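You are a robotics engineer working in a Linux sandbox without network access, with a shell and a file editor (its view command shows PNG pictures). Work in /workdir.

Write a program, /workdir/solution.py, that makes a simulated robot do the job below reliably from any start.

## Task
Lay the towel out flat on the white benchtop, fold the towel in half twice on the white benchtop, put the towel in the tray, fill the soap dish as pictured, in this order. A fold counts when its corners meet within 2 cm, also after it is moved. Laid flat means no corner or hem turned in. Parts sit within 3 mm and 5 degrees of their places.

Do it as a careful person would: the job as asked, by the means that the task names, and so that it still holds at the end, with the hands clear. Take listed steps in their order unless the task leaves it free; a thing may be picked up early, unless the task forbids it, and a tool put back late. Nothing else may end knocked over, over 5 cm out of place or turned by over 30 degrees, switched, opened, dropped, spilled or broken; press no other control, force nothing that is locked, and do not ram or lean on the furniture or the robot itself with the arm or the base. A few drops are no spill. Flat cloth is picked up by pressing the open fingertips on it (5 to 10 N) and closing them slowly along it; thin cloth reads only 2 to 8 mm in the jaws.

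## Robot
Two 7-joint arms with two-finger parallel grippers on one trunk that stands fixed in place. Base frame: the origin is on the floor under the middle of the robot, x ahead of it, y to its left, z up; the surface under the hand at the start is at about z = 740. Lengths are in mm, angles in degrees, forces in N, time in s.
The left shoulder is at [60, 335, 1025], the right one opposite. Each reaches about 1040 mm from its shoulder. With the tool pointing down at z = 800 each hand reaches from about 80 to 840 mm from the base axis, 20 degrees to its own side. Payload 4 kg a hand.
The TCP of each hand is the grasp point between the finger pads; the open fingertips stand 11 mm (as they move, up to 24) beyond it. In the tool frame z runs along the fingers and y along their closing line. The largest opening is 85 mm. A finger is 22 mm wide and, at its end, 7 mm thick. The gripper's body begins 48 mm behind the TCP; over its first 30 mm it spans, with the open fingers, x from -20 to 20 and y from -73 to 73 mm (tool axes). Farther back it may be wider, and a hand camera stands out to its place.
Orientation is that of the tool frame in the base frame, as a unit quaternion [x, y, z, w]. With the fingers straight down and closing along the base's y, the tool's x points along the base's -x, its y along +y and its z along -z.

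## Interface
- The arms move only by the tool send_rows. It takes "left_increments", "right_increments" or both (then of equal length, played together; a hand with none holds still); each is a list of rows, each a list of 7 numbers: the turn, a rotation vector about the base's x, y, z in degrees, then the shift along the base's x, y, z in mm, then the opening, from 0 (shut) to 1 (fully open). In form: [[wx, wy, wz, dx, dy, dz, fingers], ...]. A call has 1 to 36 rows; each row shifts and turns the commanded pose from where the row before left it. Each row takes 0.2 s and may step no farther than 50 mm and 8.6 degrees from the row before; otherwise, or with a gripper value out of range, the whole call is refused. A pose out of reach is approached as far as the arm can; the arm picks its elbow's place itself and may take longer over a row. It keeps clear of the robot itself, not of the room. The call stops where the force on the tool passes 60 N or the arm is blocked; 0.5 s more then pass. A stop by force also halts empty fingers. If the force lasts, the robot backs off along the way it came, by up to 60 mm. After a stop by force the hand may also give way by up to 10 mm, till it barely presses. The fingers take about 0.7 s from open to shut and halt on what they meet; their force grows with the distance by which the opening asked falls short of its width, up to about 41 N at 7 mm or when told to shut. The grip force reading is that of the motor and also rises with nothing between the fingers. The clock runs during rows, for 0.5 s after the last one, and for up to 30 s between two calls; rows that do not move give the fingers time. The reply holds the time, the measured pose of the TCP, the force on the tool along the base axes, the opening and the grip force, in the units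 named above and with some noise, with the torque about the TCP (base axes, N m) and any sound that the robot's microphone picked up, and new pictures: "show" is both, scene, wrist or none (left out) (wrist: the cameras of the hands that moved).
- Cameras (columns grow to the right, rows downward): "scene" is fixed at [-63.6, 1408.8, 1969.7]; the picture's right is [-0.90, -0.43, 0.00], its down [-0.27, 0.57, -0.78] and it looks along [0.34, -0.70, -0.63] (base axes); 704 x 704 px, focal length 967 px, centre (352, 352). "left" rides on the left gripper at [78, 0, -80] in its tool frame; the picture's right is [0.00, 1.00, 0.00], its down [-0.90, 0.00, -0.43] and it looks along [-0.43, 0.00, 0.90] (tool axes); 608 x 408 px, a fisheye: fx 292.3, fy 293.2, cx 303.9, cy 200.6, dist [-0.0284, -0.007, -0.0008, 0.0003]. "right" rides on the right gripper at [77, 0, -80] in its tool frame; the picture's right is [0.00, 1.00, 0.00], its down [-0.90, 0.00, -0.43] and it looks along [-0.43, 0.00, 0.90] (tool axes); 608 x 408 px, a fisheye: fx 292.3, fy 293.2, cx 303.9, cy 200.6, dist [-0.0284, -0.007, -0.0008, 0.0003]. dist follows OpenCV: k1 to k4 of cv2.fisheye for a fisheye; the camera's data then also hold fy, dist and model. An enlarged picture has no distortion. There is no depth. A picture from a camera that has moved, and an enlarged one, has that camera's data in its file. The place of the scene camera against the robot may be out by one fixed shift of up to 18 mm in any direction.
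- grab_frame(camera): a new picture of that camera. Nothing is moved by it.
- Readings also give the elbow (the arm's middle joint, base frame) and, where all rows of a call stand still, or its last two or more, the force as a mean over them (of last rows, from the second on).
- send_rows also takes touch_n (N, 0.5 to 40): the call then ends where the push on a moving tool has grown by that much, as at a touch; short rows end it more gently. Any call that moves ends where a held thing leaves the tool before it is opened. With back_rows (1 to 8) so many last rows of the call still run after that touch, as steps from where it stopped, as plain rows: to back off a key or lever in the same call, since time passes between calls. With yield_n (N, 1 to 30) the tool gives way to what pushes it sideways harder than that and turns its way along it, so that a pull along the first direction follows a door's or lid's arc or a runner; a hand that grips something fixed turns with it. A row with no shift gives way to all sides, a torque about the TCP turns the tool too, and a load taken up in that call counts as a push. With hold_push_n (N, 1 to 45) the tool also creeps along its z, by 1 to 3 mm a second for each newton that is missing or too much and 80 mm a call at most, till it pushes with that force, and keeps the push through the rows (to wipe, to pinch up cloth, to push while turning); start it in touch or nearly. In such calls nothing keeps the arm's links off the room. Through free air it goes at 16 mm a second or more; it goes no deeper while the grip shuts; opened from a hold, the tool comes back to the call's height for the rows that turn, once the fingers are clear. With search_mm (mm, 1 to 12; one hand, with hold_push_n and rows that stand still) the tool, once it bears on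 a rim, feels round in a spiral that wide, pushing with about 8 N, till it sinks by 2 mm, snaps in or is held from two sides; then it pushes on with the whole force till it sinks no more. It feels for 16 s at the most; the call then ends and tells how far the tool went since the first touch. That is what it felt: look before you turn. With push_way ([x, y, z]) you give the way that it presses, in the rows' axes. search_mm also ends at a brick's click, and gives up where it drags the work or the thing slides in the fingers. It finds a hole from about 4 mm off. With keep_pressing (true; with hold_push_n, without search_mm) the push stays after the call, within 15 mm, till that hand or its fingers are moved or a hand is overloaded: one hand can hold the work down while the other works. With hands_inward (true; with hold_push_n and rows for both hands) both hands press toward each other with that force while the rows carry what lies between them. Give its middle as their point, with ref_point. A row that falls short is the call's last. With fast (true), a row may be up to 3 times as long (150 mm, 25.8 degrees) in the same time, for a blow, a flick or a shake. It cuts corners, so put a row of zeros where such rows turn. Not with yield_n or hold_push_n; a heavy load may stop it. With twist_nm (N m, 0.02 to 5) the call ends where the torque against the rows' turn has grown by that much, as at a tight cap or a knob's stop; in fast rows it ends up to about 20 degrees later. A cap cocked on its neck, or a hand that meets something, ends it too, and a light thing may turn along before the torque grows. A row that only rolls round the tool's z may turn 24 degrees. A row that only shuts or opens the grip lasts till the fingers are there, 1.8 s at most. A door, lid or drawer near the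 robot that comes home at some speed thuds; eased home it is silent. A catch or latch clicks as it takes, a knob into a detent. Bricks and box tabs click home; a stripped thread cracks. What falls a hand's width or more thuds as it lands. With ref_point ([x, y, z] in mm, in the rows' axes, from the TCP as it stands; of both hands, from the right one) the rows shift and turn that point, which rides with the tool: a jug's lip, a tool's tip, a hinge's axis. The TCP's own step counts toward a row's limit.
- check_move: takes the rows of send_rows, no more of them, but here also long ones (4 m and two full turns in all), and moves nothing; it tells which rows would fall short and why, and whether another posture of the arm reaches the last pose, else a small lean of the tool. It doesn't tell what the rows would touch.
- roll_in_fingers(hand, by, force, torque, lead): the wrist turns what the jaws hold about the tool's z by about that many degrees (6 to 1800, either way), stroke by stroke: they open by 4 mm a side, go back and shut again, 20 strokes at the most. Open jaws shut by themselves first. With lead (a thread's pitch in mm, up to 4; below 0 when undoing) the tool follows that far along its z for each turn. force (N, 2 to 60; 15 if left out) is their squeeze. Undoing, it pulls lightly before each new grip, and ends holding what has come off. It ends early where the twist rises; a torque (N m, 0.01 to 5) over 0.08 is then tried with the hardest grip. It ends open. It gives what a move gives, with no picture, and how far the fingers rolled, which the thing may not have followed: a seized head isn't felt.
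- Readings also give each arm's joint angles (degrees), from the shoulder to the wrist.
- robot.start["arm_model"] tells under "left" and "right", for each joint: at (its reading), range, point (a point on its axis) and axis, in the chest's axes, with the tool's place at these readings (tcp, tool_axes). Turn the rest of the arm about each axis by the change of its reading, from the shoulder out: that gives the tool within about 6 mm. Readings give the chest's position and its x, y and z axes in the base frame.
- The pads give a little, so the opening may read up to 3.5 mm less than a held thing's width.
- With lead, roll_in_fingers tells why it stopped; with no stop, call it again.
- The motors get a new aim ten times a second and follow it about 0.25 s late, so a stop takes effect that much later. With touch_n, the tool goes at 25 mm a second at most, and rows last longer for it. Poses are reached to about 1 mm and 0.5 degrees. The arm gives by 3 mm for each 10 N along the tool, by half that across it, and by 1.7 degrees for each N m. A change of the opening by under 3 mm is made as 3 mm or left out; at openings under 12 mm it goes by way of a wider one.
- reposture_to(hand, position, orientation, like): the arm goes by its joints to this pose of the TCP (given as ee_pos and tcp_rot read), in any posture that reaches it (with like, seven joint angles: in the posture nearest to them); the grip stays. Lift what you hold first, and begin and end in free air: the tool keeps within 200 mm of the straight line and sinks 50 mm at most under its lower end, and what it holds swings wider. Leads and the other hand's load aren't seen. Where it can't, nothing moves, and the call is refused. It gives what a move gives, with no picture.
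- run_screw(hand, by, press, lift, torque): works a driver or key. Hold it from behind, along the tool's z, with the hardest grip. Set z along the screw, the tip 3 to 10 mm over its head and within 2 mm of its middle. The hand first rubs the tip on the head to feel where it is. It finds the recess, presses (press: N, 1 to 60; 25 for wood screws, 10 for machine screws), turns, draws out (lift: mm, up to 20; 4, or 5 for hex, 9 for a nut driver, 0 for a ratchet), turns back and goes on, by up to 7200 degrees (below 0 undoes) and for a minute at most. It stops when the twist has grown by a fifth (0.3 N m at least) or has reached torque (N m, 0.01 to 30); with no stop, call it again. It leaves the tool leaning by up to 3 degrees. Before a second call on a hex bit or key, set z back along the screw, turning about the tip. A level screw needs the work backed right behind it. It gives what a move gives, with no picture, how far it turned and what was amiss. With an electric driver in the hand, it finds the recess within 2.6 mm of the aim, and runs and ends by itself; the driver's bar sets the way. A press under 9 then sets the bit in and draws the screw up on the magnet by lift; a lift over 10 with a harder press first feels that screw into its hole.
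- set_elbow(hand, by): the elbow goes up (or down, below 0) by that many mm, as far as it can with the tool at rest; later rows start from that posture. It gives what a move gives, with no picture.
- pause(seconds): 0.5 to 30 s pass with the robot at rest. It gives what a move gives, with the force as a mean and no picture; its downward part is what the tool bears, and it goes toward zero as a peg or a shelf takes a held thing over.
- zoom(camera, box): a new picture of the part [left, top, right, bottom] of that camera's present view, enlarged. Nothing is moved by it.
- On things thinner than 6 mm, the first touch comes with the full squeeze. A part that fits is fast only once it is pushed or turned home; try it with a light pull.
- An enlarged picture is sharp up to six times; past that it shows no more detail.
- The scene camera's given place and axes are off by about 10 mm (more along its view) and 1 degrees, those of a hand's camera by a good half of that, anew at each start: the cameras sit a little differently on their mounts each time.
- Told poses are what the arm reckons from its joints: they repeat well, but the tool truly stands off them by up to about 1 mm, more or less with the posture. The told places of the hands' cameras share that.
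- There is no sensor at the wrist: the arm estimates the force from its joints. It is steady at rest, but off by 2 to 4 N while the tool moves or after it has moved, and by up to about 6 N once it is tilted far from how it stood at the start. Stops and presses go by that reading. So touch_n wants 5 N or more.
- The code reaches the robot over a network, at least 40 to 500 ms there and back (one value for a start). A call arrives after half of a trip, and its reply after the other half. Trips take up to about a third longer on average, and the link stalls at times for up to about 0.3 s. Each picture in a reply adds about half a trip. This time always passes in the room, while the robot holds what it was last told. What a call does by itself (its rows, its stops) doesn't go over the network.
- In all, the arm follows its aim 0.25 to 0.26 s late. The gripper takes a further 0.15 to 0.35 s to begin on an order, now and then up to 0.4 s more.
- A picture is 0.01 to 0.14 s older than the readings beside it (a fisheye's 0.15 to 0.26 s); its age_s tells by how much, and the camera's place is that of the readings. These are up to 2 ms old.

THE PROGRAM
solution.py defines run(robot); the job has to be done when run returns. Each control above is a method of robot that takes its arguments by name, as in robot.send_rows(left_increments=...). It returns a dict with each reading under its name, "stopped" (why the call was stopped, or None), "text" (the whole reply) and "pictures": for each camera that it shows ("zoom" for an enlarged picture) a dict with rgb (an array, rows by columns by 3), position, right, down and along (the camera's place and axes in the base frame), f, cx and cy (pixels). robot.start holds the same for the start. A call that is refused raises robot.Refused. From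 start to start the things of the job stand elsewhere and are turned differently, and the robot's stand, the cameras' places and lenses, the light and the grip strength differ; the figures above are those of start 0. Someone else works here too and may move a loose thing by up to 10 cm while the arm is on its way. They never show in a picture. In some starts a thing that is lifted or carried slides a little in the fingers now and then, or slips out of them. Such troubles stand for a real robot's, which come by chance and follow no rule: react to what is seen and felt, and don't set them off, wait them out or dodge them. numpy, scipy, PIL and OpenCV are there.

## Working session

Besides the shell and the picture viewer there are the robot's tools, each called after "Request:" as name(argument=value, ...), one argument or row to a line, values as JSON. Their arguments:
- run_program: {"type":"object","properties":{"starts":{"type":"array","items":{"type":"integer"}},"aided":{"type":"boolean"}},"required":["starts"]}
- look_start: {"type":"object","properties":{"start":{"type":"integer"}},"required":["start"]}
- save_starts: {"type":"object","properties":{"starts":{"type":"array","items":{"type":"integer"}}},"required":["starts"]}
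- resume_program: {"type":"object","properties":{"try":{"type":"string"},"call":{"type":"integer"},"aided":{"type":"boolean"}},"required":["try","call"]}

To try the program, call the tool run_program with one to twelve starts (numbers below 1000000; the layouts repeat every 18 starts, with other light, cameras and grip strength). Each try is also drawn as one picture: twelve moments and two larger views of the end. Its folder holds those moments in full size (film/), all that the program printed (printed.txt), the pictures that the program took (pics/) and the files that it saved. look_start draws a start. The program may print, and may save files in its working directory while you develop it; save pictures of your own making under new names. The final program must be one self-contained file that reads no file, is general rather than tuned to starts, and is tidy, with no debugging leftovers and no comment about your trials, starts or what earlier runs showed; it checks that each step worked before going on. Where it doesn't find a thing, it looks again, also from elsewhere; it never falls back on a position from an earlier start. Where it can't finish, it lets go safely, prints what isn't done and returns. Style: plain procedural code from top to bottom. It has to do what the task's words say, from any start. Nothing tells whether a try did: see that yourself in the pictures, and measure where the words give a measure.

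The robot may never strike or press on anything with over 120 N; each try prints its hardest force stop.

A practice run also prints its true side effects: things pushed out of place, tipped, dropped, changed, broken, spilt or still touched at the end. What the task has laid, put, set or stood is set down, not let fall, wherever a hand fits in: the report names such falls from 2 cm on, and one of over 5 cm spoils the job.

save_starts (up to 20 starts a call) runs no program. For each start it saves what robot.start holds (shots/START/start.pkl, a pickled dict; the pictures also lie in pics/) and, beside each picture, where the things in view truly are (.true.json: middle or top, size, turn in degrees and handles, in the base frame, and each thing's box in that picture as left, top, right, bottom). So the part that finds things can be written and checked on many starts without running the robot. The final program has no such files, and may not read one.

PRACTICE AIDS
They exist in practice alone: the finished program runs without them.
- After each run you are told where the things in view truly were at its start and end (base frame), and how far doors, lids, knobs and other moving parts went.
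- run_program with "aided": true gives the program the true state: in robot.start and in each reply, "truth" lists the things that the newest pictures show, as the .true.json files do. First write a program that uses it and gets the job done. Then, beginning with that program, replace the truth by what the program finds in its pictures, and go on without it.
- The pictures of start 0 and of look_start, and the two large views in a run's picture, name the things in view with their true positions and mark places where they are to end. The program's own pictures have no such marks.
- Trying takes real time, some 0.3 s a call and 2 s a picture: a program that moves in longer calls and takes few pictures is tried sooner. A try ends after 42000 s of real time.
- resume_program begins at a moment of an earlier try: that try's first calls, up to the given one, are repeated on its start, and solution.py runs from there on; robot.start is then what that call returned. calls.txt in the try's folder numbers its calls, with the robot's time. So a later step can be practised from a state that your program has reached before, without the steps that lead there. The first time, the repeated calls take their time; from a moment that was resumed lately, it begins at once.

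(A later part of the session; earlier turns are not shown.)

View /workdir/view/scenes0.png

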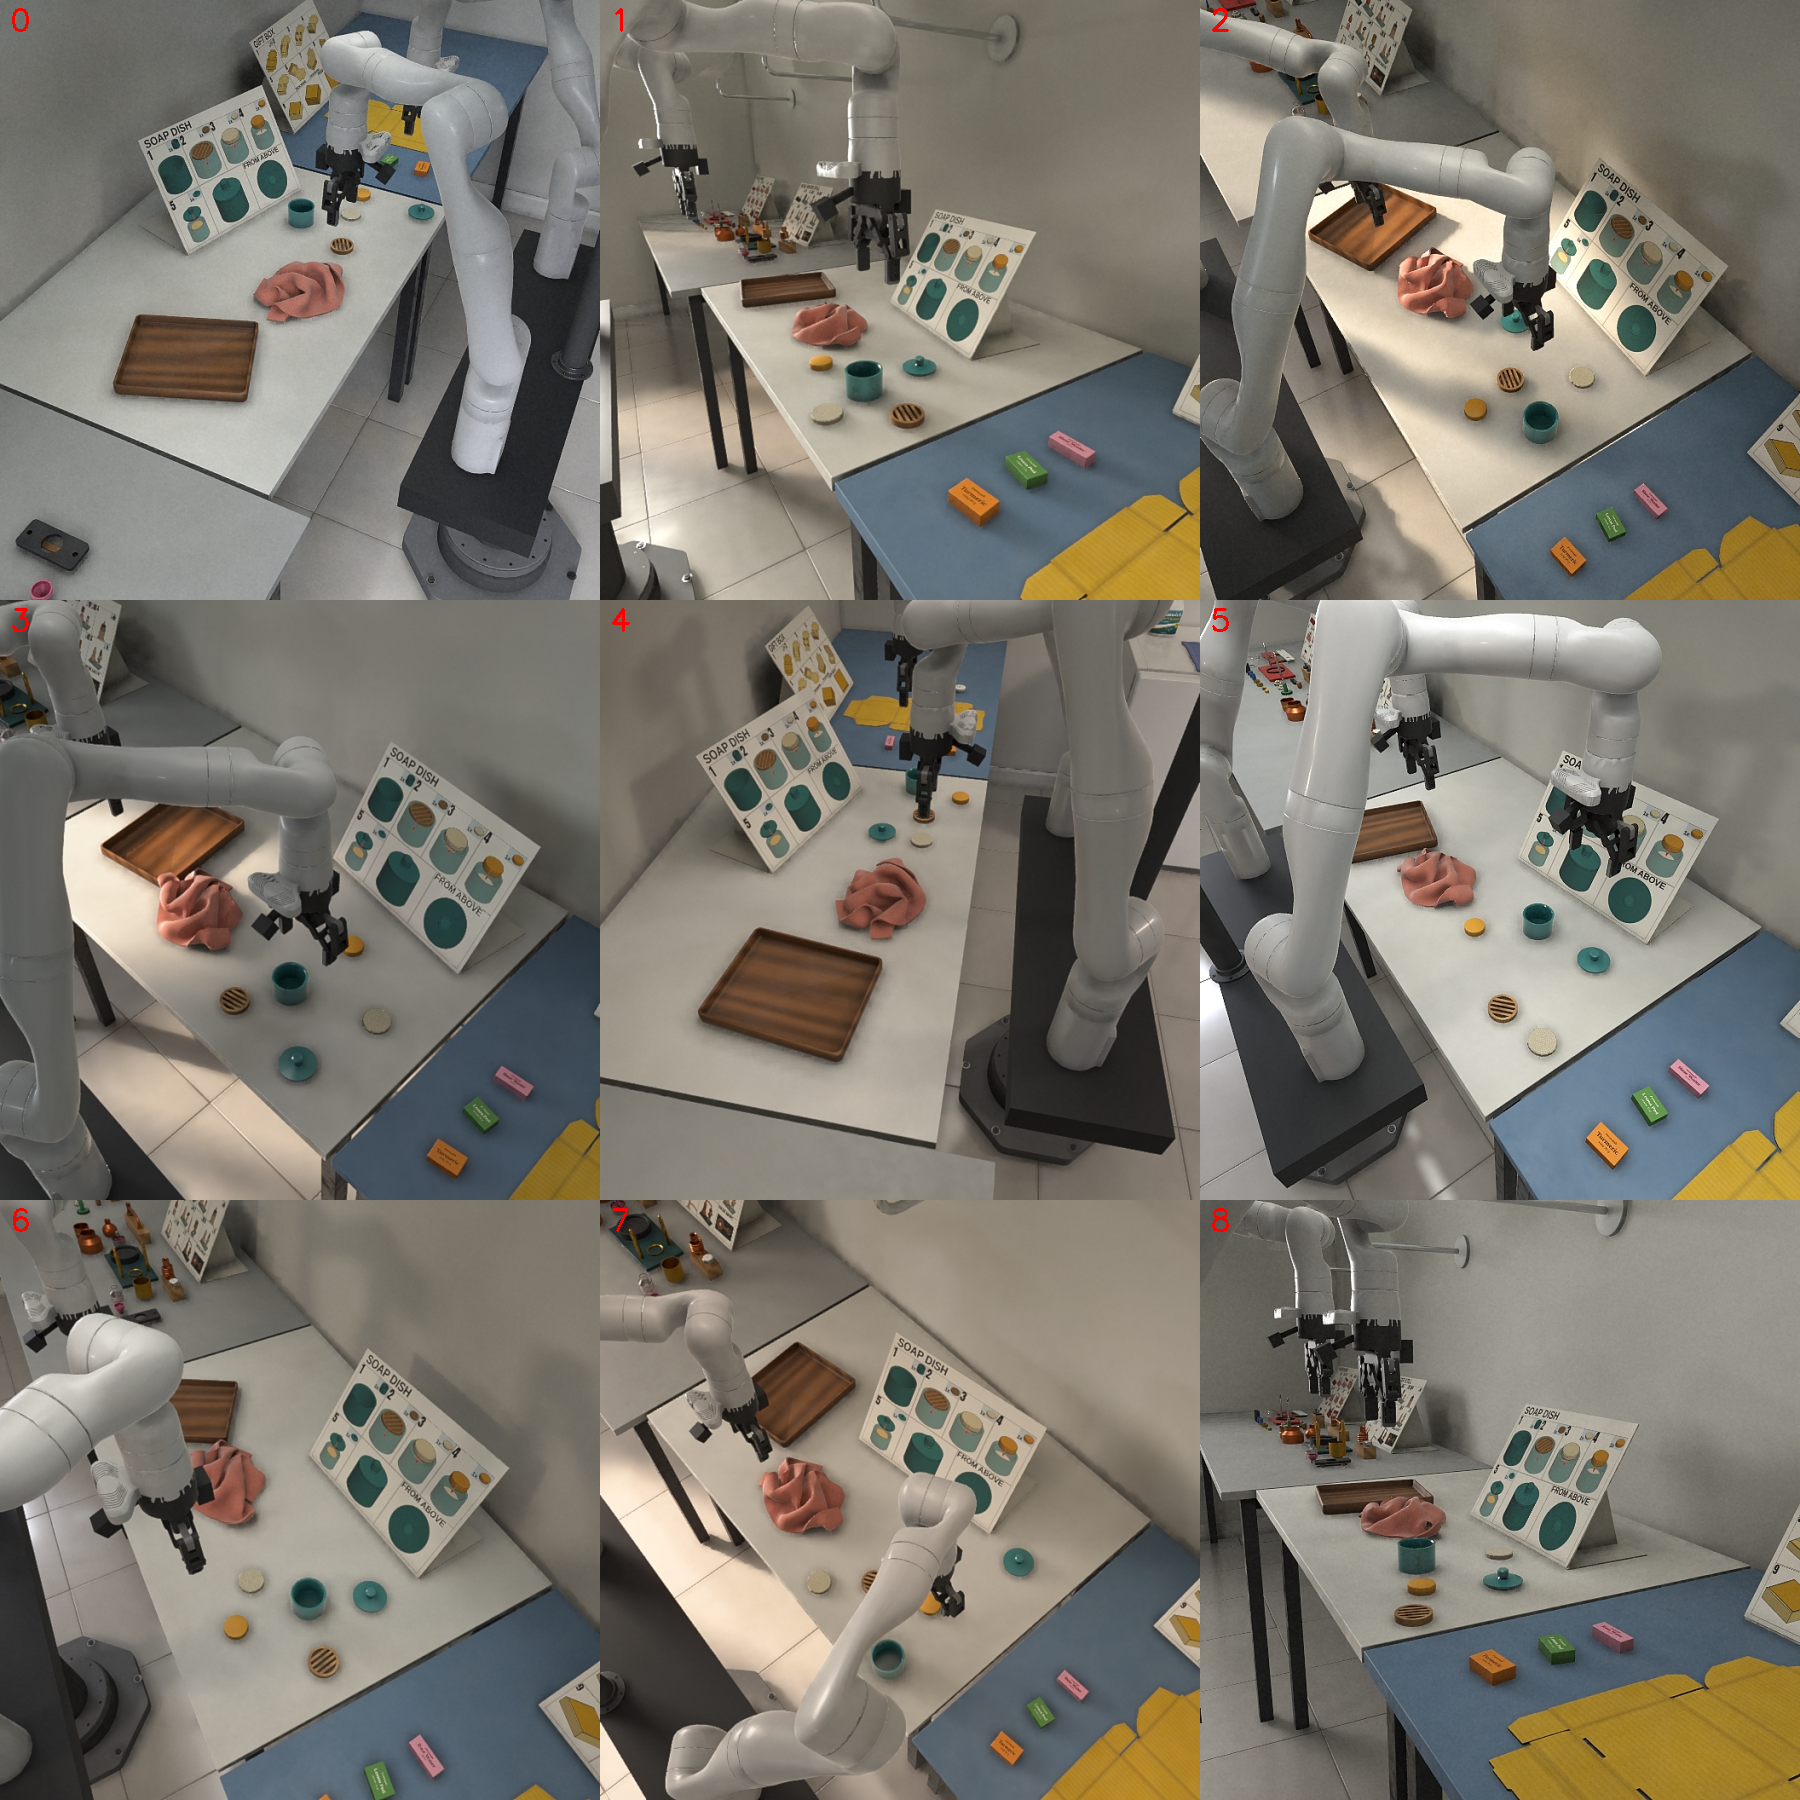

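View /workdir/view/scenes1.png

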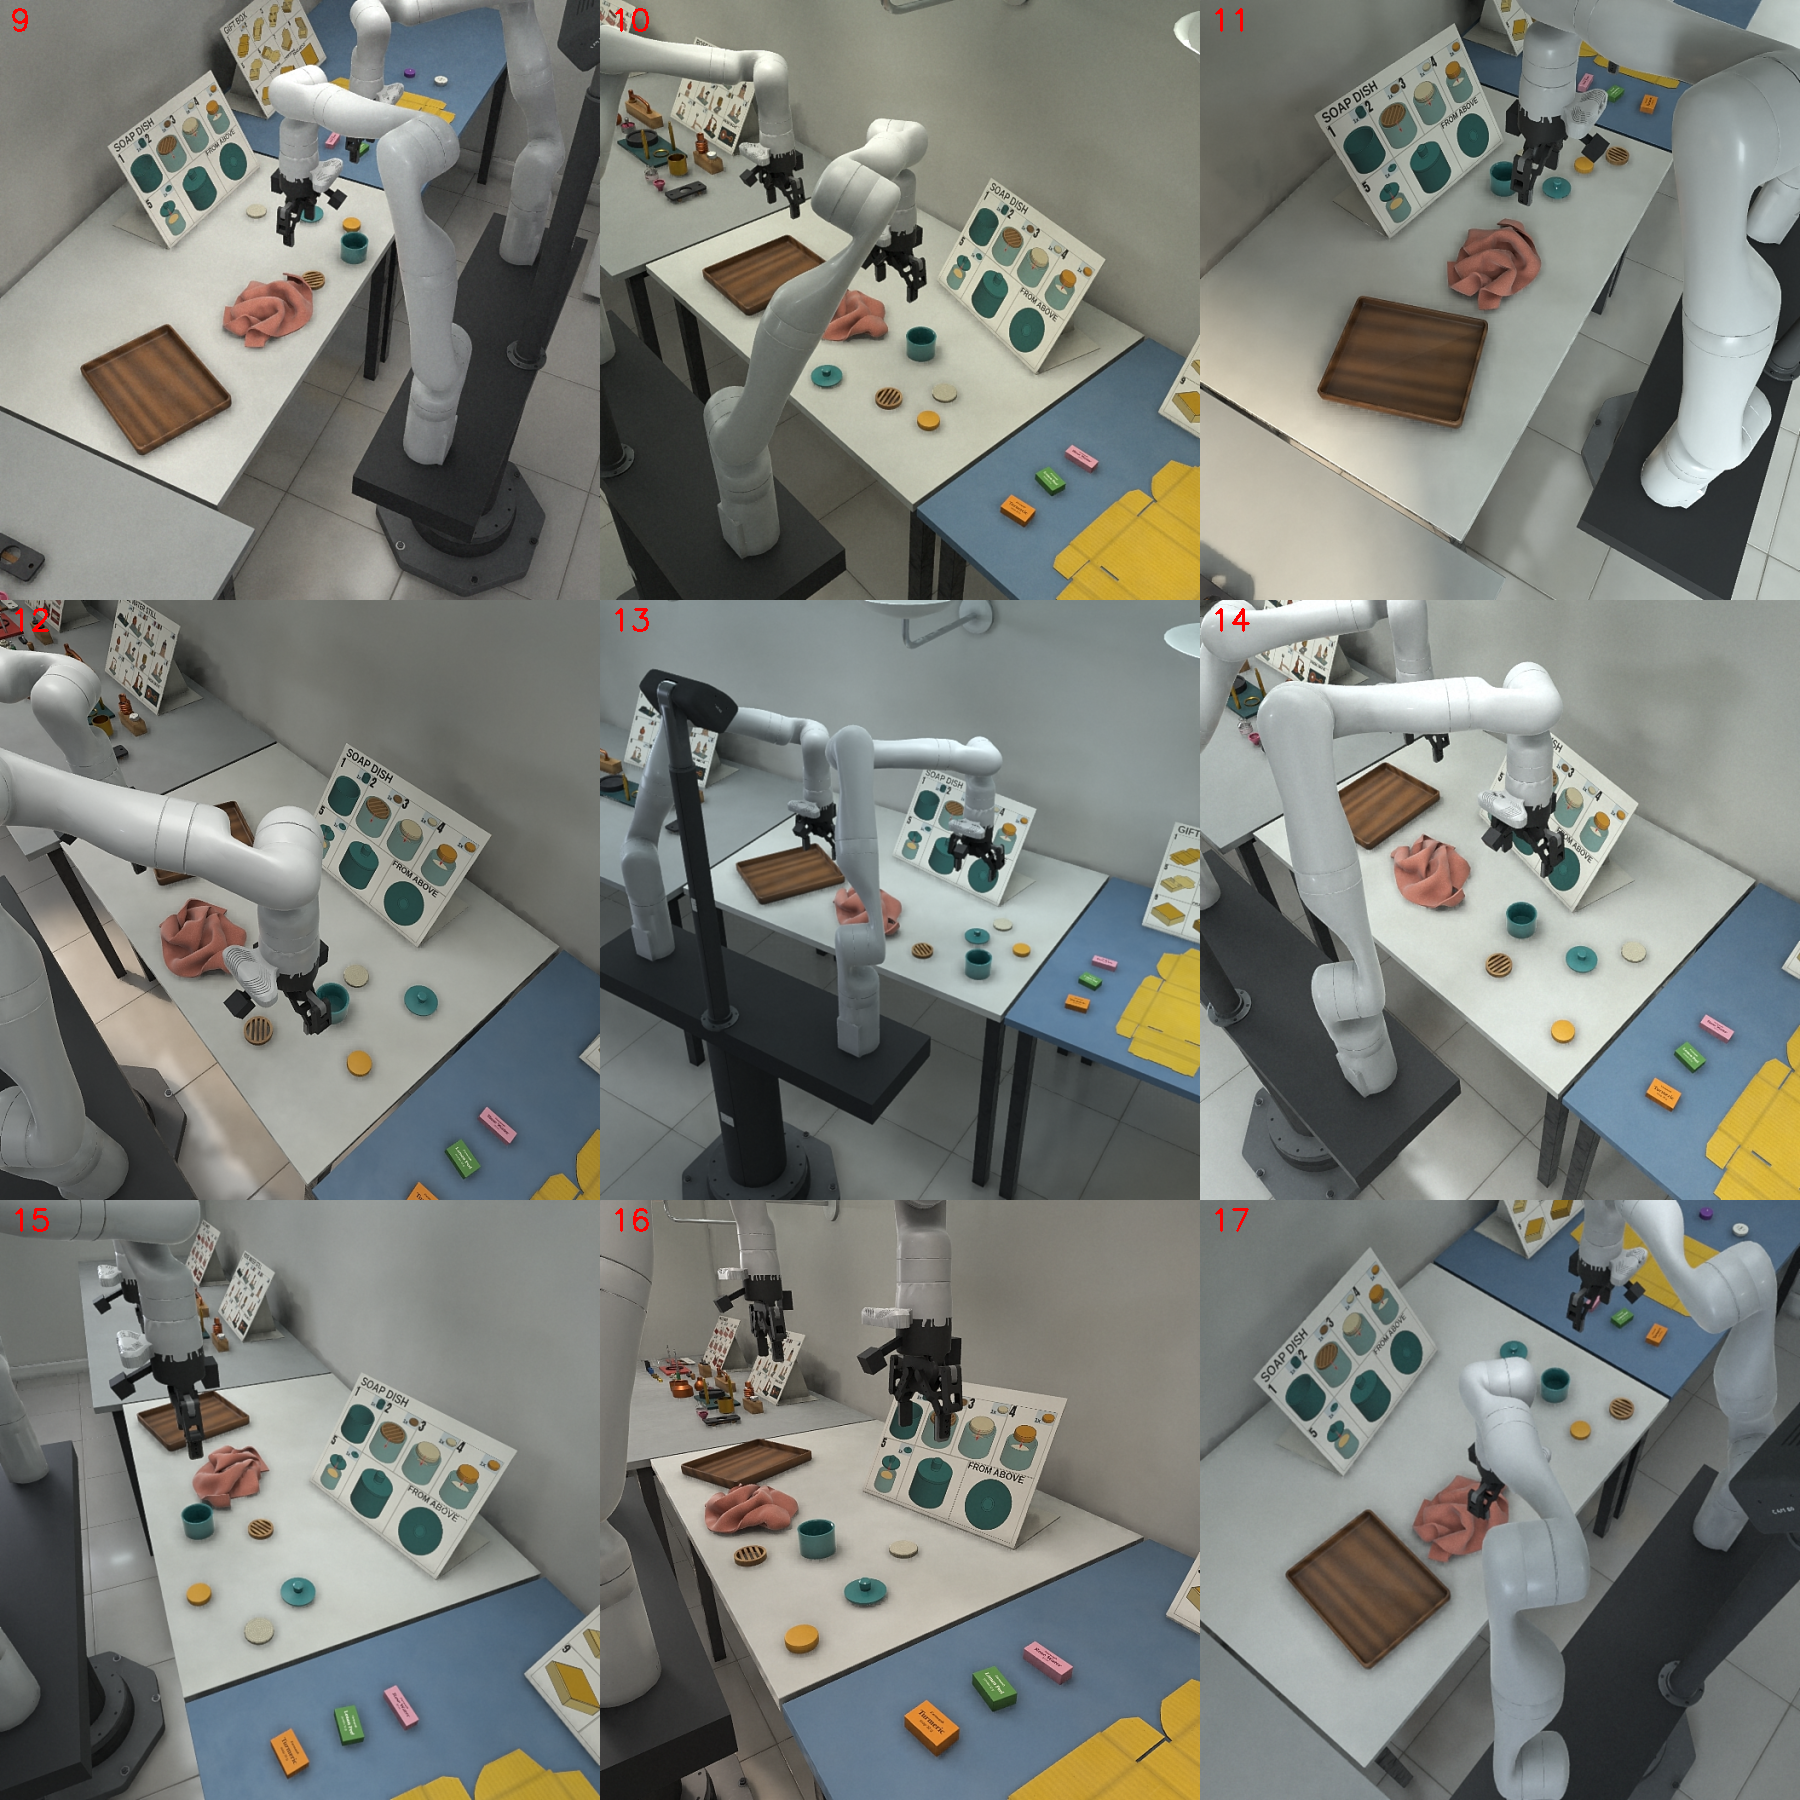

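```bash
cd /workdir; python3 -c "
import json,pickle
for s in range(18):
    T={}
    for c in ['scene','left','right']:
        for t in json.load(open(f'shots/{s}/pics/000_{c}.true.json'))['things']: T[t['name']]=t
    d=pickle.load(open(f'shots/{s}/start.pkl','rb'))
    print('==',s,d['left_ee_pos'],d['right_ee_pos'],d['chest position'],d['pictures']['scene']['position'])
    for n,t in T.items():
        if n=='towel': print('  towel',t['centre'],t['top_z'],t['lies_open'],[[int(x) for x in c] for c in t['own_corners']])
        else: print('  ',n,[int(x) for x in t.get('centre',t.get('top'))],[int(x) for x in t['size']],int(t['yaw']),t.get('tilt',''),end=';')
    print()
"
```

```text
== 0 [431.6, 157.9, 1090.3] [445.5, -311.5, 1053.0] [0.0, 0.0, 1024.6] [ -63.6 1408.8 1969.7]
  towel [573.0, 41.0, 762.0] 807.0 0.28 [[672, 36, 743], [551, -56, 743], [566, -57, 761], [598, 165, 743]]
   white benchtop [750, 60, 740] [1040, 740] -90 ;   wash tray [683, 357, 746] [213, 263] -68 ;   soap dish [700, -226, 765] [70, 70, 50] -168 0;   drain grid [556, -166, 746] [58, 58, 12] -150 0;   loofah pad [593, -311, 745] [55, 55, 10] -32 0;   round soap [602, -409, 748] [48, 48, 16] -165 0;   dish lid [429, -406, 754] [70, 70, 29] 177 0;   turmeric carton [500, -615, 749] [54, 36, 18] -82 0;
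== 1 [373.5, 44.5, 1035.2] [558.7, -514.8, 993.7] [-0.0, 0.1, 1024.8] [  230.4 -1105.2  1166.4]
  towel [638.0, -118.0, 762.0] 802.0 0.29 [[730, -81, 743], [652, -208, 743], [657, -240, 783], [617, 2, 743]]
   white benchtop [800, -90, 740] [1040, 740] -90 ;   wash tray [644, 234, 746] [213, 263] -102 ;   soap dish [564, -445, 765] [70, 70, 50] 85 0;   drain grid [585, -558, 746] [58, 58, 12] 167 0;   loofah pad [475, -479, 745] [55, 55, 10] 103 0;   round soap [538, -302, 748] [48, 48, 16] -24 0;   dish lid [702, -426, 754] [70, 70, 29] -110 0;   turmeric carton [550, -765, 749] [54, 36, 18] -82 0;   peel carton [650, -760, 749] [50, 34, 18] -100 0;   rosewater carton [740, -765, 749] [62, 24, 18] -86 0;   tray [644, 234, 754] [225, 275, 28] -102 0;
== 2 [457.6, 44.4, 996.9] [542.5, -418.4, 1017.3] [0.0, -0.1, 1025.0] [ 127.1 -989.7 1866.5]
  towel [572.0, -6.0, 761.0] 801.0 0.28 [[667, 21, 743], [579, -104, 743], [599, -100, 763], [563, 114, 743]]
   white benchtop [700, -40, 740] [1040, 740] -90 ;   wash tray [537, 276, 746] [213, 263] -67 ;   soap dish [557, -476, 765] [70, 70, 50] -8 0;   drain grid [571, -345, 746] [58, 58, 12] -15 0;   loofah pad [706, -421, 745] [55, 55, 10] 107 0;   round soap [469, -370, 748] [48, 48, 16] -76 0;   dish lid [672, -212, 754] [70, 70, 29] -82 0;   tray [537, 276, 754] [225, 275, 28] -67 0;   peel carton [550, -710, 749] [50, 34, 18] -100 0;   turmeric carton [450, -715, 749] [54, 36, 18] -82 0;   rosewater carton [640, -715, 749] [62, 24, 18] -86 0;   soap leaflet [928, -286, 873] [420, 193, 265] -92 0;
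== 3 [453.9, 72.0, 1081.0] [499.1, -403.7, 1033.5] [0.0, 0.2, 1024.8] [  18.2 -920.  1859. ]
  towel [570.0, 2.0, 762.0] 799.0 0.27 [[670, 7, 743], [555, -94, 743], [570, -96, 765], [581, 116, 776]]
   white benchtop [750, -40, 740] [1040, 740] -90 ;   wash tray [676, 229, 746] [213, 263] -82 ;   soap dish [560, -292, 765] [70, 70, 50] -167 0;   drain grid [466, -234, 746] [58, 58, 12] 11 0;   loofah pad [623, -460, 745] [55, 55, 10] -80 0;   round soap [726, -305, 748] [48, 48, 16] 103 0;   dish lid [454, -419, 754] [70, 70, 29] -148 0;   turmeric carton [500, -715, 749] [54, 36, 18] -82 0;   tray [676, 229, 754] [225, 275, 28] -82 0;   peel carton [600, -710, 749] [50, 34, 18] -100 0;
== 4 [375.5, 24.2, 1011.3] [495.1, -417.6, 1015.5] [0.0, 0.0, 1024.8] [ 282.3  872.4 1562.8]
  towel [469.0, 37.0, 762.0] 800.0 0.27 [[564, 60, 743], [471, -60, 743], [497, -56, 761], [462, 155, 743]]
   white benchtop [650, 10, 740] [1040, 740] -90 ;   wash tray [570, 315, 746] [213, 263] -97 ;   soap dish [462, -431, 765] [70, 70, 50] -179 0;   drain grid [423, -299, 746] [58, 58, 12] -110 0;   loofah pad [412, -194, 745] [55, 55, 10] -118 0;   round soap [337, -400, 748] [48, 48, 16] -180 0;   dish lid [516, -206, 754] [70, 70, 29] -80 0;   peel carton [500, -660, 749] [50, 34, 18] -100 0;   rosewater carton [590, -665, 749] [62, 24, 18] -86 0;   turmeric carton [400, -665, 749] [54, 36, 18] -82 0;   soap leaflet [764, -229, 873] [420, 193, 265] -107 0;   tray [570, 315, 754] [225, 275, 28] -97 0;
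== 5 [456.8, 53.0, 1008.7] [546.3, -417.7, 1037.3] [0.2, -0.1, 1024.9] [  75.7 -855.6 1511.9]
  towel [444.0, 3.0, 761.0] 804.0 0.28 [[529, 51, 743], [480, -93, 743], [486, -85, 765], [405, 118, 743]]
   white benchtop [600, -40, 740] [1040, 740] -90 ;   wash tray [413, 274, 746] [213, 263] -105 ;   soap dish [549, -282, 765] [70, 70, 50] 89 0;   drain grid [359, -417, 746] [58, 58, 12] 43 0;   loofah pad [379, -518, 745] [55, 55, 10] 179 0;   round soap [430, -201, 748] [48, 48, 16] -87 0;   dish lid [588, -427, 754] [70, 70, 29] 133 0;   tray [413, 274, 754] [225, 275, 28] -105 0;   soap leaflet [785, -239, 873] [420, 193, 265] -83 0;   rosewater carton [540, -715, 749] [62, 24, 18] -86 0;   peel carton [450, -710, 749] [50, 34, 18] -100 0;
== 6 [442.7, 124.2, 1080.7] [452.5, -301.8, 1083.3] [0.1, 0.0, 1024.7] [ 428.  -719.2 1694.9]
  towel [628.0, 61.0, 761.0] 801.0 0.32 [[719, 104, 743], [655, -36, 743], [632, -87, 785], [596, 184, 743]]
   white benchtop [750, 10, 740] [1040, 740] -90 ;   wash tray [618, 335, 746] [213, 263] -121 ;   soap dish [649, -324, 765] [70, 70, 50] 170 0;   drain grid [617, -443, 746] [58, 58, 12] 100 0;   loofah pad [568, -223, 745] [55, 55, 10] 173 0;   round soap [499, -304, 748] [48, 48, 16] 53 0;   dish lid [769, -369, 754] [70, 70, 29] 18 0;   tray [618, 335, 754] [225, 275, 28] -121 0;
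== 7 [449.1, 101.5, 1067.8] [519.6, -351.2, 1027.3] [-0.1, 0.0, 1024.8] [ 179.2 -684.9 2126.7]
  towel [538.0, 117.0, 762.0] 803.0 0.28 [[626, 158, 743], [564, 17, 743], [577, 29, 763], [507, 236, 743]]
   white benchtop [750, 60, 740] [1040, 740] -90 ;   wash tray [700, 394, 746] [213, 263] -80 ;   soap dish [433, -331, 765] [70, 70, 50] -60 0;   drain grid [525, -172, 746] [58, 58, 12] 33 0;   loofah pad [432, -90, 745] [55, 55, 10] -179 0;   round soap [586, -292, 748] [48, 48, 16] -96 0;   dish lid [808, -345, 754] [70, 70, 29] 30 0;   turmeric carton [500, -615, 749] [54, 36, 18] -82 0;   peel carton [600, -610, 749] [50, 34, 18] -100 0;   rosewater carton [690, -615, 749] [62, 24, 18] -86 0;
== 8 [452.4, 81.8, 1051.3] [466.5, -279.0, 1035.0] [0.0, -0.1, 1024.7] [  162.7 -1269.2  1148.5]
  towel [627.0, 94.0, 761.0] 804.0 0.32 [[710, 154, 743], [662, 17, 743], [656, -52, 781], [583, 203, 743]]
   white benchtop [750, 60, 740] [1040, 740] -90 ;   wash tray [628, 330, 746] [213, 263] -97 ;   soap dish [550, -206, 765] [70, 70, 50] -164 0;   drain grid [468, -414, 746] [58, 58, 12] 75 0;   loofah pad [721, -208, 745] [55, 55, 10] 13 0;   round soap [518, -315, 748] [48, 48, 16] 60 0;   dish lid [656, -348, 754] [70, 70, 29] -44 0;   tray [628, 330, 754] [225, 275, 28] -97 0;   turmeric carton [500, -615, 749] [54, 36, 18] -82 0;
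== 9 [420.1, 188.6, 1077.7] [431.7, -158.1, 1053.1] [-0.1, -0.0, 1024.8] [-159.6 1319.6 2134.1]
  towel [532.0, 142.0, 761.0] 800.0 0.28 [[627, 171, 743], [537, 48, 743], [541, 39, 777], [523, 261, 743]]
   white benchtop [750, 110, 740] [1040, 740] -90 ;   wash tray [634, 455, 746] [213, 263] -117 ;   soap dish [430, -136, 765] [70, 70, 50] 78 0;   drain grid [479, -2, 746] [58, 58, 12] 132 0;   loofah pad [734, -177, 745] [55, 55, 10] -62 0;   round soap [481, -236, 748] [48, 48, 16] 29 0;   dish lid [599, -231, 754] [70, 70, 29] 110 0;
== 10 [511.5, 183.1, 1025.9] [497.0, -220.6, 1027.2] [-0.1, -0.0, 1024.8] [ -342.7 -1157.3  1917.1]
  towel [585.0, 63.0, 761.0] 802.0 0.28 [[670, 107, 743], [614, -34, 743], [626, -21, 761], [547, 180, 743]]
   white benchtop [700, 60, 740] [1040, 740] -90 ;   wash tray [538, 322, 746] [213, 263] -91 ;   soap dish [629, -161, 765] [70, 70, 50] -116 0;   drain grid [469, -232, 746] [58, 58, 12] 113 0;   loofah pad [572, -299, 745] [55, 55, 10] 134 0;   round soap [486, -338, 748] [48, 48, 16] -64 0;   dish lid [412, -87, 754] [70, 70, 29] -180 0;   tray [538, 322, 754] [225, 275, 28] -91 0;
== 11 [443.9, 120.1, 1087.0] [462.4, -285.9, 1069.6] [-0.2, 0.1, 1024.8] [ 193.2  697.3 1695.7]
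  towel [555.0, 72.0, 761.0] 800.0 0.28 [[643, 117, 743], [581, -25, 743], [592, -16, 764], [519, 190, 743]]
   white benchtop [700, 60, 740] [1040, 740] -90 ;   wash tray [580, 362, 746] [213, 263] -74 ;   soap dish [647, -149, 765] [70, 70, 50] -49 0;   drain grid [446, -382, 746] [58, 58, 12] 83 0;   loofah pad [646, -265, 745] [55, 55, 10] -111 0;   round soap [506, -307, 748] [48, 48, 16] 96 0;   dish lid [531, -204, 754] [70, 70, 29] -37 0;   tray [580, 362, 754] [225, 275, 28] -74 0;
== 12 [375.3, 24.5, 1029.7] [418.5, -407.4, 1026.8] [-0.1, 0.0, 1024.6] [ 215.1 -685.5 1680.3]
  towel [452.0, -37.0, 761.0] 797.0 0.27 [[543, 3, 743], [472, -133, 743], [492, -115, 763], [430, 74, 743]]
   white benchtop [700, -40, 740] [1040, 740] -90 ;   wash tray [616, 239, 746] [213, 263] -107 ;   soap dish [565, -353, 765] [70, 70, 50] -92 0;   drain grid [417, -298, 746] [58, 58, 12] 141 0;   loofah pad [659, -331, 745] [55, 55, 10] 152 0;   round soap [528, -477, 748] [48, 48, 16] -158 0;   dish lid [723, -461, 754] [70, 70, 29] 82 0;   turmeric carton [450, -715, 749] [54, 36, 18] -82 0;   tray [616, 239, 754] [225, 275, 28] -107 0;   peel carton [550, -710, 749] [50, 34, 18] -100 0;
== 13 [376.0, 2.8, 995.5] [481.3, -395.4, 1011.7] [0.2, 0.0, 1025.0] [-1095.9 -1155.9  2108.5]
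  towel [513.0, -47.0, 761.0] 803.0 0.3 [[615, -44, 743], [506, -147, 743], [466, -180, 783], [536, 63, 744]]
   white benchtop [700, -40, 740] [1040, 740] -90 ;   wash tray [541, 256, 746] [213, 263] -120 ;   soap dish [438, -444, 765] [70, 70, 50] -171 0;   drain grid [431, -280, 746] [58, 58, 12] 147 0;   loofah pad [658, -409, 745] [55, 55, 10] -170 0;   round soap [576, -505, 748] [48, 48, 16] -55 0;   dish lid [569, -374, 754] [70, 70, 29] -171 0;   tray [541, 256, 754] [225, 275, 28] -120 0;   turmeric carton [450, -715, 749] [54, 36, 18] -82 0;   peel carton [550, -710, 749] [50, 34, 18] -100 0;   rosewater carton [640, -715, 749] [62, 24, 18] -86 0;
== 14 [543.1, 16.4, 1071.4] [427.3, -385.3, 1094.1] [0.0, -0.0, 1024.8] [-174.6 -897.  1867.7]
  towel [500.0, -15.0, 762.0] 804.0 0.3 [[598, 1, 743], [500, -114, 743], [484, -141, 785], [499, 111, 743]]
   white benchtop [650, -90, 740] [1040, 740] -90 ;   wash tray [566, 275, 746] [213, 263] -86 ;   soap dish [521, -298, 765] [70, 70, 50] 177 0;   drain grid [405, -337, 746] [58, 58, 12] -99 0;   loofah pad [637, -530, 745] [55, 55, 10] 81 0;   round soap [374, -544, 748] [48, 48, 16] 109 0;   dish lid [542, -459, 754] [70, 70, 29] 166 0;   soap leaflet [776, -176, 873] [420, 193, 265] -104 0;   tray [566, 275, 754] [225, 275, 28] -86 0;
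== 15 [416.4, 194.8, 1080.9] [421.0, -185.3, 1078.6] [0.0, -0.1, 1024.8] [ 336.1 -831.7 1464.7]
  towel [554.0, 134.0, 761.0] 801.0 0.29 [[653, 124, 743], [526, 45, 743], [516, 17, 783], [592, 250, 744]]
   white benchtop [700, 110, 740] [1040, 740] -90 ;   wash tray [516, 447, 746] [213, 263] -73 ;   soap dish [429, -36, 765] [70, 70, 50] -179 0;   drain grid [559, -90, 746] [58, 58, 12] -152 0;   loofah pad [473, -346, 745] [55, 55, 10] 175 0;   round soap [388, -227, 748] [48, 48, 16] 175 0;   dish lid [573, -288, 754] [70, 70, 29] 75 0;   tray [516, 447, 754] [225, 275, 28] -73 0;
== 16 [448.6, 100.8, 1073.4] [506.2, -369.7, 1021.2] [-0.0, 0.1, 1024.6] [ 110.4 -922.8 1215.7]
  towel [355.0, 68.0, 762.0] 806.0 0.28 [[437, 123, 743], [402, -24, 743], [411, -4, 760], [305, 181, 743]]
   white benchtop [600, 60, 740] [1040, 740] -90 ;   wash tray [441, 365, 746] [213, 263] -66 ;   soap dish [412, -161, 765] [70, 70, 50] 91 0;   drain grid [294, -119, 746] [58, 58, 12] -5 0;   loofah pad [546, -254, 745] [55, 55, 10] -119 0;   round soap [285, -390, 748] [48, 48, 16] 116 0;   dish lid [418, -336, 754] [70, 70, 29] 129 0;   peel carton [450, -610, 749] [50, 34, 18] -100 0;   rosewater carton [540, -615, 749] [62, 24, 18] -86 0;   soap leaflet [762, -140, 873] [420, 193, 265] -75 0;   turmeric carton [350, -615, 749] [54, 36, 18] -82 0;   tray [441, 365, 754] [225, 275, 28] -66 0;
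== 17 [376.2, 9.2, 1027.7] [472.5, -400.3, 1077.5] [-0.0, -0.0, 1024.8] [ -20.7  478.8 2103.9]
  towel [511.0, -21.0, 762.0] 804.0 0.27 [[604, -2, 743], [508, -119, 743], [527, -109, 768], [504, 101, 743]]
   white benchtop [700, -40, 740] [1040, 740] -90 ;   wash tray [556, 227, 746] [213, 263] -98 ;   soap dish [552, -419, 765] [70, 70, 50] 120 0;   drain grid [394, -473, 746] [58, 58, 12] 96 0;   loofah pad [511, -222, 745] [55, 55, 10] 170 0;   round soap [435, -361, 748] [48, 48, 16] 43 0;   dish lid [703, -454, 754] [70, 70, 29] 166 0;   tray [556, 227, 754] [225, 275, 28] -98 0;
```

```bash
cd /workdir; cat > dev/base.py <<'EOF'
import numpy as np, cv2, pickle
from scipy.spatial.transform import Rotation as Rot

DOWN = Rot.from_quat([0, 1, 0, 0])
S = {}

def note(r):
    S['r'] = r
    return r

def pose(h):
    r = S['r']
    return np.array(r[h + '_ee_pos'], float), Rot.from_quat(r[h + '_tcp_rot'])

def down(yaw=0, pitch=0, roll=0):
    return Rot.from_euler('z', yaw, degrees=True) * Rot.from_euler('y', pitch, degrees=True)* Rot.from_euler('x', roll, degrees=True) * DOWN

def init(robot):
    S['robot'] = robot
    note(robot.start)
    S['cmd'] = {h: pose(h) for h in ('left', 'right')}
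    S['g'] = {h: (1.0 if robot.start[h+'_width']>80 else 0.0 if robot.start[h+'_width']<12 else robot.start[h+'_width']/85) for h in ('left', 'right')}

def move(step=45, turn=8, n=None, hold=0, **kw):
    """left=(p,R,g) right=(p,R,g)"""
    tg = {h: kw.pop(h) for h in ('left', 'right') if h in kw}
    N = n or 1
    D = {}
    for h, (p, R, g) in tg.items():
        p0, R0 = S['cmd'][h]
        p = p0 if p is None else np.array(p, float)
        R = R0 if R is None else R
        g = S['g'][h] if g is None else g
        w = (R * R0.inv()).as_rotvec(degrees=True)
        D[h] = (w, p - p0, S['g'][h], g)
        N = max(N, int(np.ceil(np.linalg.norm(w) / turn)), int(np.ceil(np.linalg.norm(p - p0) / step)))
        S['cmd'][h] = (p, R); S['g'][h] = g
    rows = {h: [[*map(float, w / N), *map(float, d / N), float(g0 + (g - g0) * (i + 1) / N)] for i in range(N)] + [[0,0,0,0,0,0,float(g)]]*hold for h, (w, d, g0, g) in D.items()}
    for i in range(0, N+hold, 36):
        r = note(S['robot'].send_rows(**{h + '_increments': v[i:i + 36] for h, v in rows.items()}, **kw))
        if r['stopped']:
            print('stopped', r['stopped'])
            break
    if r['stopped'] or 'hold_push_n' in kw:
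        for h in tg: S['cmd'][h] = pose(h)
    return r

def truth(name, r=None):
    r = r or S['r']
    for t in r.get('truth', []):
        if t['name'] == name: return t

def save(name, obj):
    pickle.dump(obj, open(name + '.pkl', 'wb'))
EOF
cat > dev/e1.py <<'EOF'
def run(robot):
    init(robot)
    print(robot.start['truth'])
    tw = truth('towel')
    c = np.array(tw['centre'])
    move(left=([c[0]-20, c[1]+300, 1050], down(), 1), right=([c[0]-20, c[1], 1000], down(), 1))
    r = robot.grab_frame(camera='right'); print(r['text']); print(r.keys())
    r = robot.zoom(camera='right', box=[184, 60, 424, 300]); print(r['text']); print({k: v for k, v in r['pictures']['zoom'].items() if k != 'rgb'}, r['pictures']['zoom']['rgb'].shape)
    r = robot.zoom(camera='right', box=[104, 0, 504, 400]); print({k: v for k, v in r['pictures']['zoom'].items() if k != 'rgb'}, r['pictures']['zoom']['rgb'].shape)
    r = robot.zoom(camera='scene', box=[160, 95, 360, 300])
    move(right=([c[0]-30, c[1], 880], down(), 1), show='wrist')
    r = robot.zoom(camera='right', box=[154, 20, 454, 320])
    for n in ['soap dish', 'drain grid', 'loofah pad', 'round soap', 'dish lid']:
        p = np.array(truth(n, robot.start)['centre'])
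        r = move(right=([p[0], p[1], 860], down(), 1), show='wrist')
        r = robot.zoom(camera='right', box=[224, 110, 384, 270])
    move(right=([500, -200, 1000], down(0, -25), 1), show='wrist')
    r = robot.zoom(camera='right', box=[154, 20, 454, 320])
EOF
cat dev/base.py dev/e1.py > solution.py
```

```text
(no output)
```

Request:
run_program(
  starts=[0],
  aided=true,
)

```text
start 0: the program ran to its end; ended at 29 s after 19 calls; force stops 0; side effects: none; picture: runs/002_start0/film.png
truly, at the start (base frame, mm): towel middle [573.0, 41.0, 762.0], its own corners [[672.0, 36.0, 743.0], [551.0, -56.0, 743.0], [566.0, -57.0, 761.0], [598.0, 165.0, 743.0]], 28% lying open; white benchtop top [750.0, 60.0, 740.0], turned -90.0 degrees; wash tray top [683.0, 357.0, 746.0], turned -68.0 degrees; soap dish middle [700.0, -226.0, 765.0], turned -168.0 degrees; drain grid middle [556.0, -166.0, 746.0], turned -150.0 degrees; loofah pad middle [593.0, -311.0, 745.0], turned -32.0 degrees; round soap middle [602.0, -409.0, 748.0], turned -165.0 degrees; dish lid middle [429.0, -406.0, 754.0], turned 177.0 degrees; turmeric carton middle [500.0, -615.0, 749.0], turned -82.0 degrees
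truly, at the end (base frame, mm): towel middle [573.0, 41.0, 762.0], its own corners [[672.0, 36.0, 743.0], [551.0, -56.0, 743.0], [566.0, -57.0, 761.0], [598.0, 165.0, 743.0]], 28% lying open; white benchtop top [750.0, 60.0, 740.0], turned -90.0 degrees; wash tray top [683.0, 357.0, 746.0], turned -68.0 degrees; soap dish middle [700.0, -226.0, 765.0], turned -168.0 degrees; drain grid middle [556.0, -166.0, 746.0], turned -150.0 degrees; loofah pad middle [593.0, -311.0, 745.0], turned -32.0 degrees; round soap middle [602.0, -409.0, 748.0], turned -165.0 degrees; dish lid middle [429.0, -406.0, 754.0], turned 177.0 degrees; tray middle [683.0, 357.0, 754.0], turned -68.0 degrees; soap leaflet middle [916.0, -189.0, 873.0], turned -106.0 degrees
truly, parts that move: gift box left side turns from 90 (shut) to 0 (open) degrees: -0 at the start, -0 to -0 on the way, -0 at the end; gift box left back ear turns from 90 (shut) to 0 (open) degrees: 0 at the start, 0 to 0 on the way, 0 at the end; gift box left front ear turns from 90 (shut) to 0 (open) degrees: -0 at the start, -0 to -0 on the way, -0 at the end
[{'name': 'towel', 'centre': [573.0, 41.0, 762.0], 'corners': [[672.0, 36.0, 743.0], [598.0, 165.0, 743.0], [469.0, 40.0, 745.0], [546.0, -77.0, 756.0]], 'top_z': 807.0, 'own_corners': [[672.0, 36.0, 743.0], [551.0, -56.0, 743.0], [566.0, -57.0, 761.0], [598.0, 165.0, 743.0]], 'lies_open': 0.28}, {'name': 'white benchtop', 'top': [750.0, 60.0, 740.0], 'size': [1040.0, 740.0], 'yaw': -90.0}, {'name': 'wash tray', 'top': [683.0, 357.0, 746.0], 'size': [213.0, 263.0], 'yaw': -68.0}, {'name': 'soap dish', 'centre': [700.0, -226.0, 765.0], 'size': [70.0, 70.0, 50.0], 'yaw': -168.0, 'tilt': 0, 'foot_top_z': [740.0, 790.0]}, {'name': 'drain grid', 'centre': [556.0, -166.0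, 746.0], 'size': [58.0, 58.0, 12.0], 'yaw': -150.0, 'tilt': 0, 'foot_top_z': [740.0, 752.0]}, {'name': 'loofah pad', 'centre': [593.0, -311.0, 745.0], 'size': [55.0, 55.0, 10.0], 'yaw': -32.0, 'tilt': 0, 'foot_top_z': [740.0, 750.0]}, {'name': 'round soap', 'centre': [602.0, -409.0, 748.0], 'size': [48.0, 48.0, 16.0], 'yaw': -165.0, 'tilt': 0, 'foot_top_z': [740.0, 756.0]}, {'name': 'dish lid', 'centre': [429.0, -406.0, 754.0], 'size': [70.0, 70.0, 29.0], 'yaw': 177.0, 'tilt': 0, 'foot_top_z': [740.0, 769.0]}, {'name': 'turmeric carton', 'centre': [500.0, -615.0, 749.0], 'size': [54.0, 36.0, 18.0], 'yaw': -82.0, 'tilt': 0, 'foot_top_z': [740.0, 758.0]}]
taken
dict_keys(['stopped', 'text', 'taken', 'truth', 'pictures'])
2.15 times; it has an f, cx and cy of its own
{'position': array([ 475.9,   40.5, 1081.2]), 'right': array([ 0.0011,  1.    , -0.0012]), 'down': array([ 9.031e-01, -5.000e-04,  4.294e-01]), 'along': array([ 0.4294, -0.0015, -0.9031]), 'f': 628.8, 'cx': 303.6, 'cy': 362.2, 'age_s': 0.182} (608, 608, 3)
{'position': array([ 475.9,   40.5, 1081.2]), 'right': array([ 0.0011,  1.    , -0.0012]), 'down': array([ 9.031e-01, -5.000e-04,  4.293e-01]), 'along': array([ 0.4293, -0.0016, -0.9031]), 'f': 273.7, 'cx': 303.6, 'cy': 305.4, 'age_s': 0.179} (608, 608, 3)
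```

```bash
cd /workdir; ls -R runs/002_start0; cat runs/002_start0/calls.txt | cut -c1-200; cat > dev/mont.py <<'EOF'
import sys, cv2, numpy as np
def mont(files, out, cols=3, w=600):
    ims=[]
    for f in files:
        im=cv2.imread(f) if isinstance(f,str) else f
        h=int(im.shape[0]*w/im.shape[1])
        im=cv2.resize(im,(w,h),interpolation=cv2.INTER_AREA)
        if isinstance(f,str): cv2.putText(im,'/'.join(f.split('/')[-3:]).replace('/pics','').replace('.png',''),(5,15),0,.5,(0,0,255),1)
        ims.append(im)
    rows=[]
    for i in range(0,len(ims),cols):
        r=ims[i:i+cols]; H=max(x.shape[0] for x in r)
        r=[np.pad(x,((0,H-x.shape[0]),(0,0),(0,0))) for x in r]+[np.zeros((H,w,3),np.uint8)]*(cols-len(r))
        rows.append(np.hstack(r))
    cv2.imwrite(out,np.vstack(rows))
if __name__=='__main__':
    mont(sys.argv[4:],sys.argv[1],int(sys.argv[2]),int(sys.argv[3]))
EOF
python3 dev/mont.py view/a.png 3 608 runs/002_start0/pics/*zoom*.png
```

```text
runs/002_start0:
calls.txt
film
film.png
pics
printed.txt
solution.py

runs/002_start0/film:
00_0s.png
01_0s.png
02_6s.png
03_6s.png
04_12s.png
05_12s.png
06_19s.png
07_19s.png
08_24s.png
09_24s.png
10_29s.png
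11_29s.png

runs/002_start0/pics:
000_left.json
000_left.png
000_right.json
000_right.png
000_scene.json
000_scene.png
002_right.json
002_right.png
003_zoom.json
003_zoom.png
004_zoom.json
004_zoom.png
005_zoom.json
005_zoom.png
007_right.json
007_right.png
008_zoom.json
008_zoom.png
009_right.json
009_right.png
011_zoom.json
011_zoom.png
012_right.json
012_right.png
013_zoom.json
013_zoom.png
014_right.json
014_right.png
016_zoom.json
016_zoom.png
017_right.json
017_right.png
018_zoom.json
018_zoom.png
019_right.json
019_right.png
021_zoom.json
021_zoom.png
022_right.json
022_right.png
023_zoom.json
023_zoom.png
1 3.3 s send_rows
2 3.7 s grab_frame
3 4.3 s zoom
4 4.9 s zoom
5 5.5 s zoom
6 8.2 s send_rows
7 8.8 s zoom
8 12.1 s send_rows
9 12.7 s zoom
10 15.3 s send_rows
11 15.9 s zoom
12 18.6 s send_rows
13 19.2 s zoom
14 20.9 s send_rows
15 21.6 s zoom
16 24.2 s send_rows
17 24.8 s zoom
18 27.9 s send_rows
19 28.5 s zoom
```

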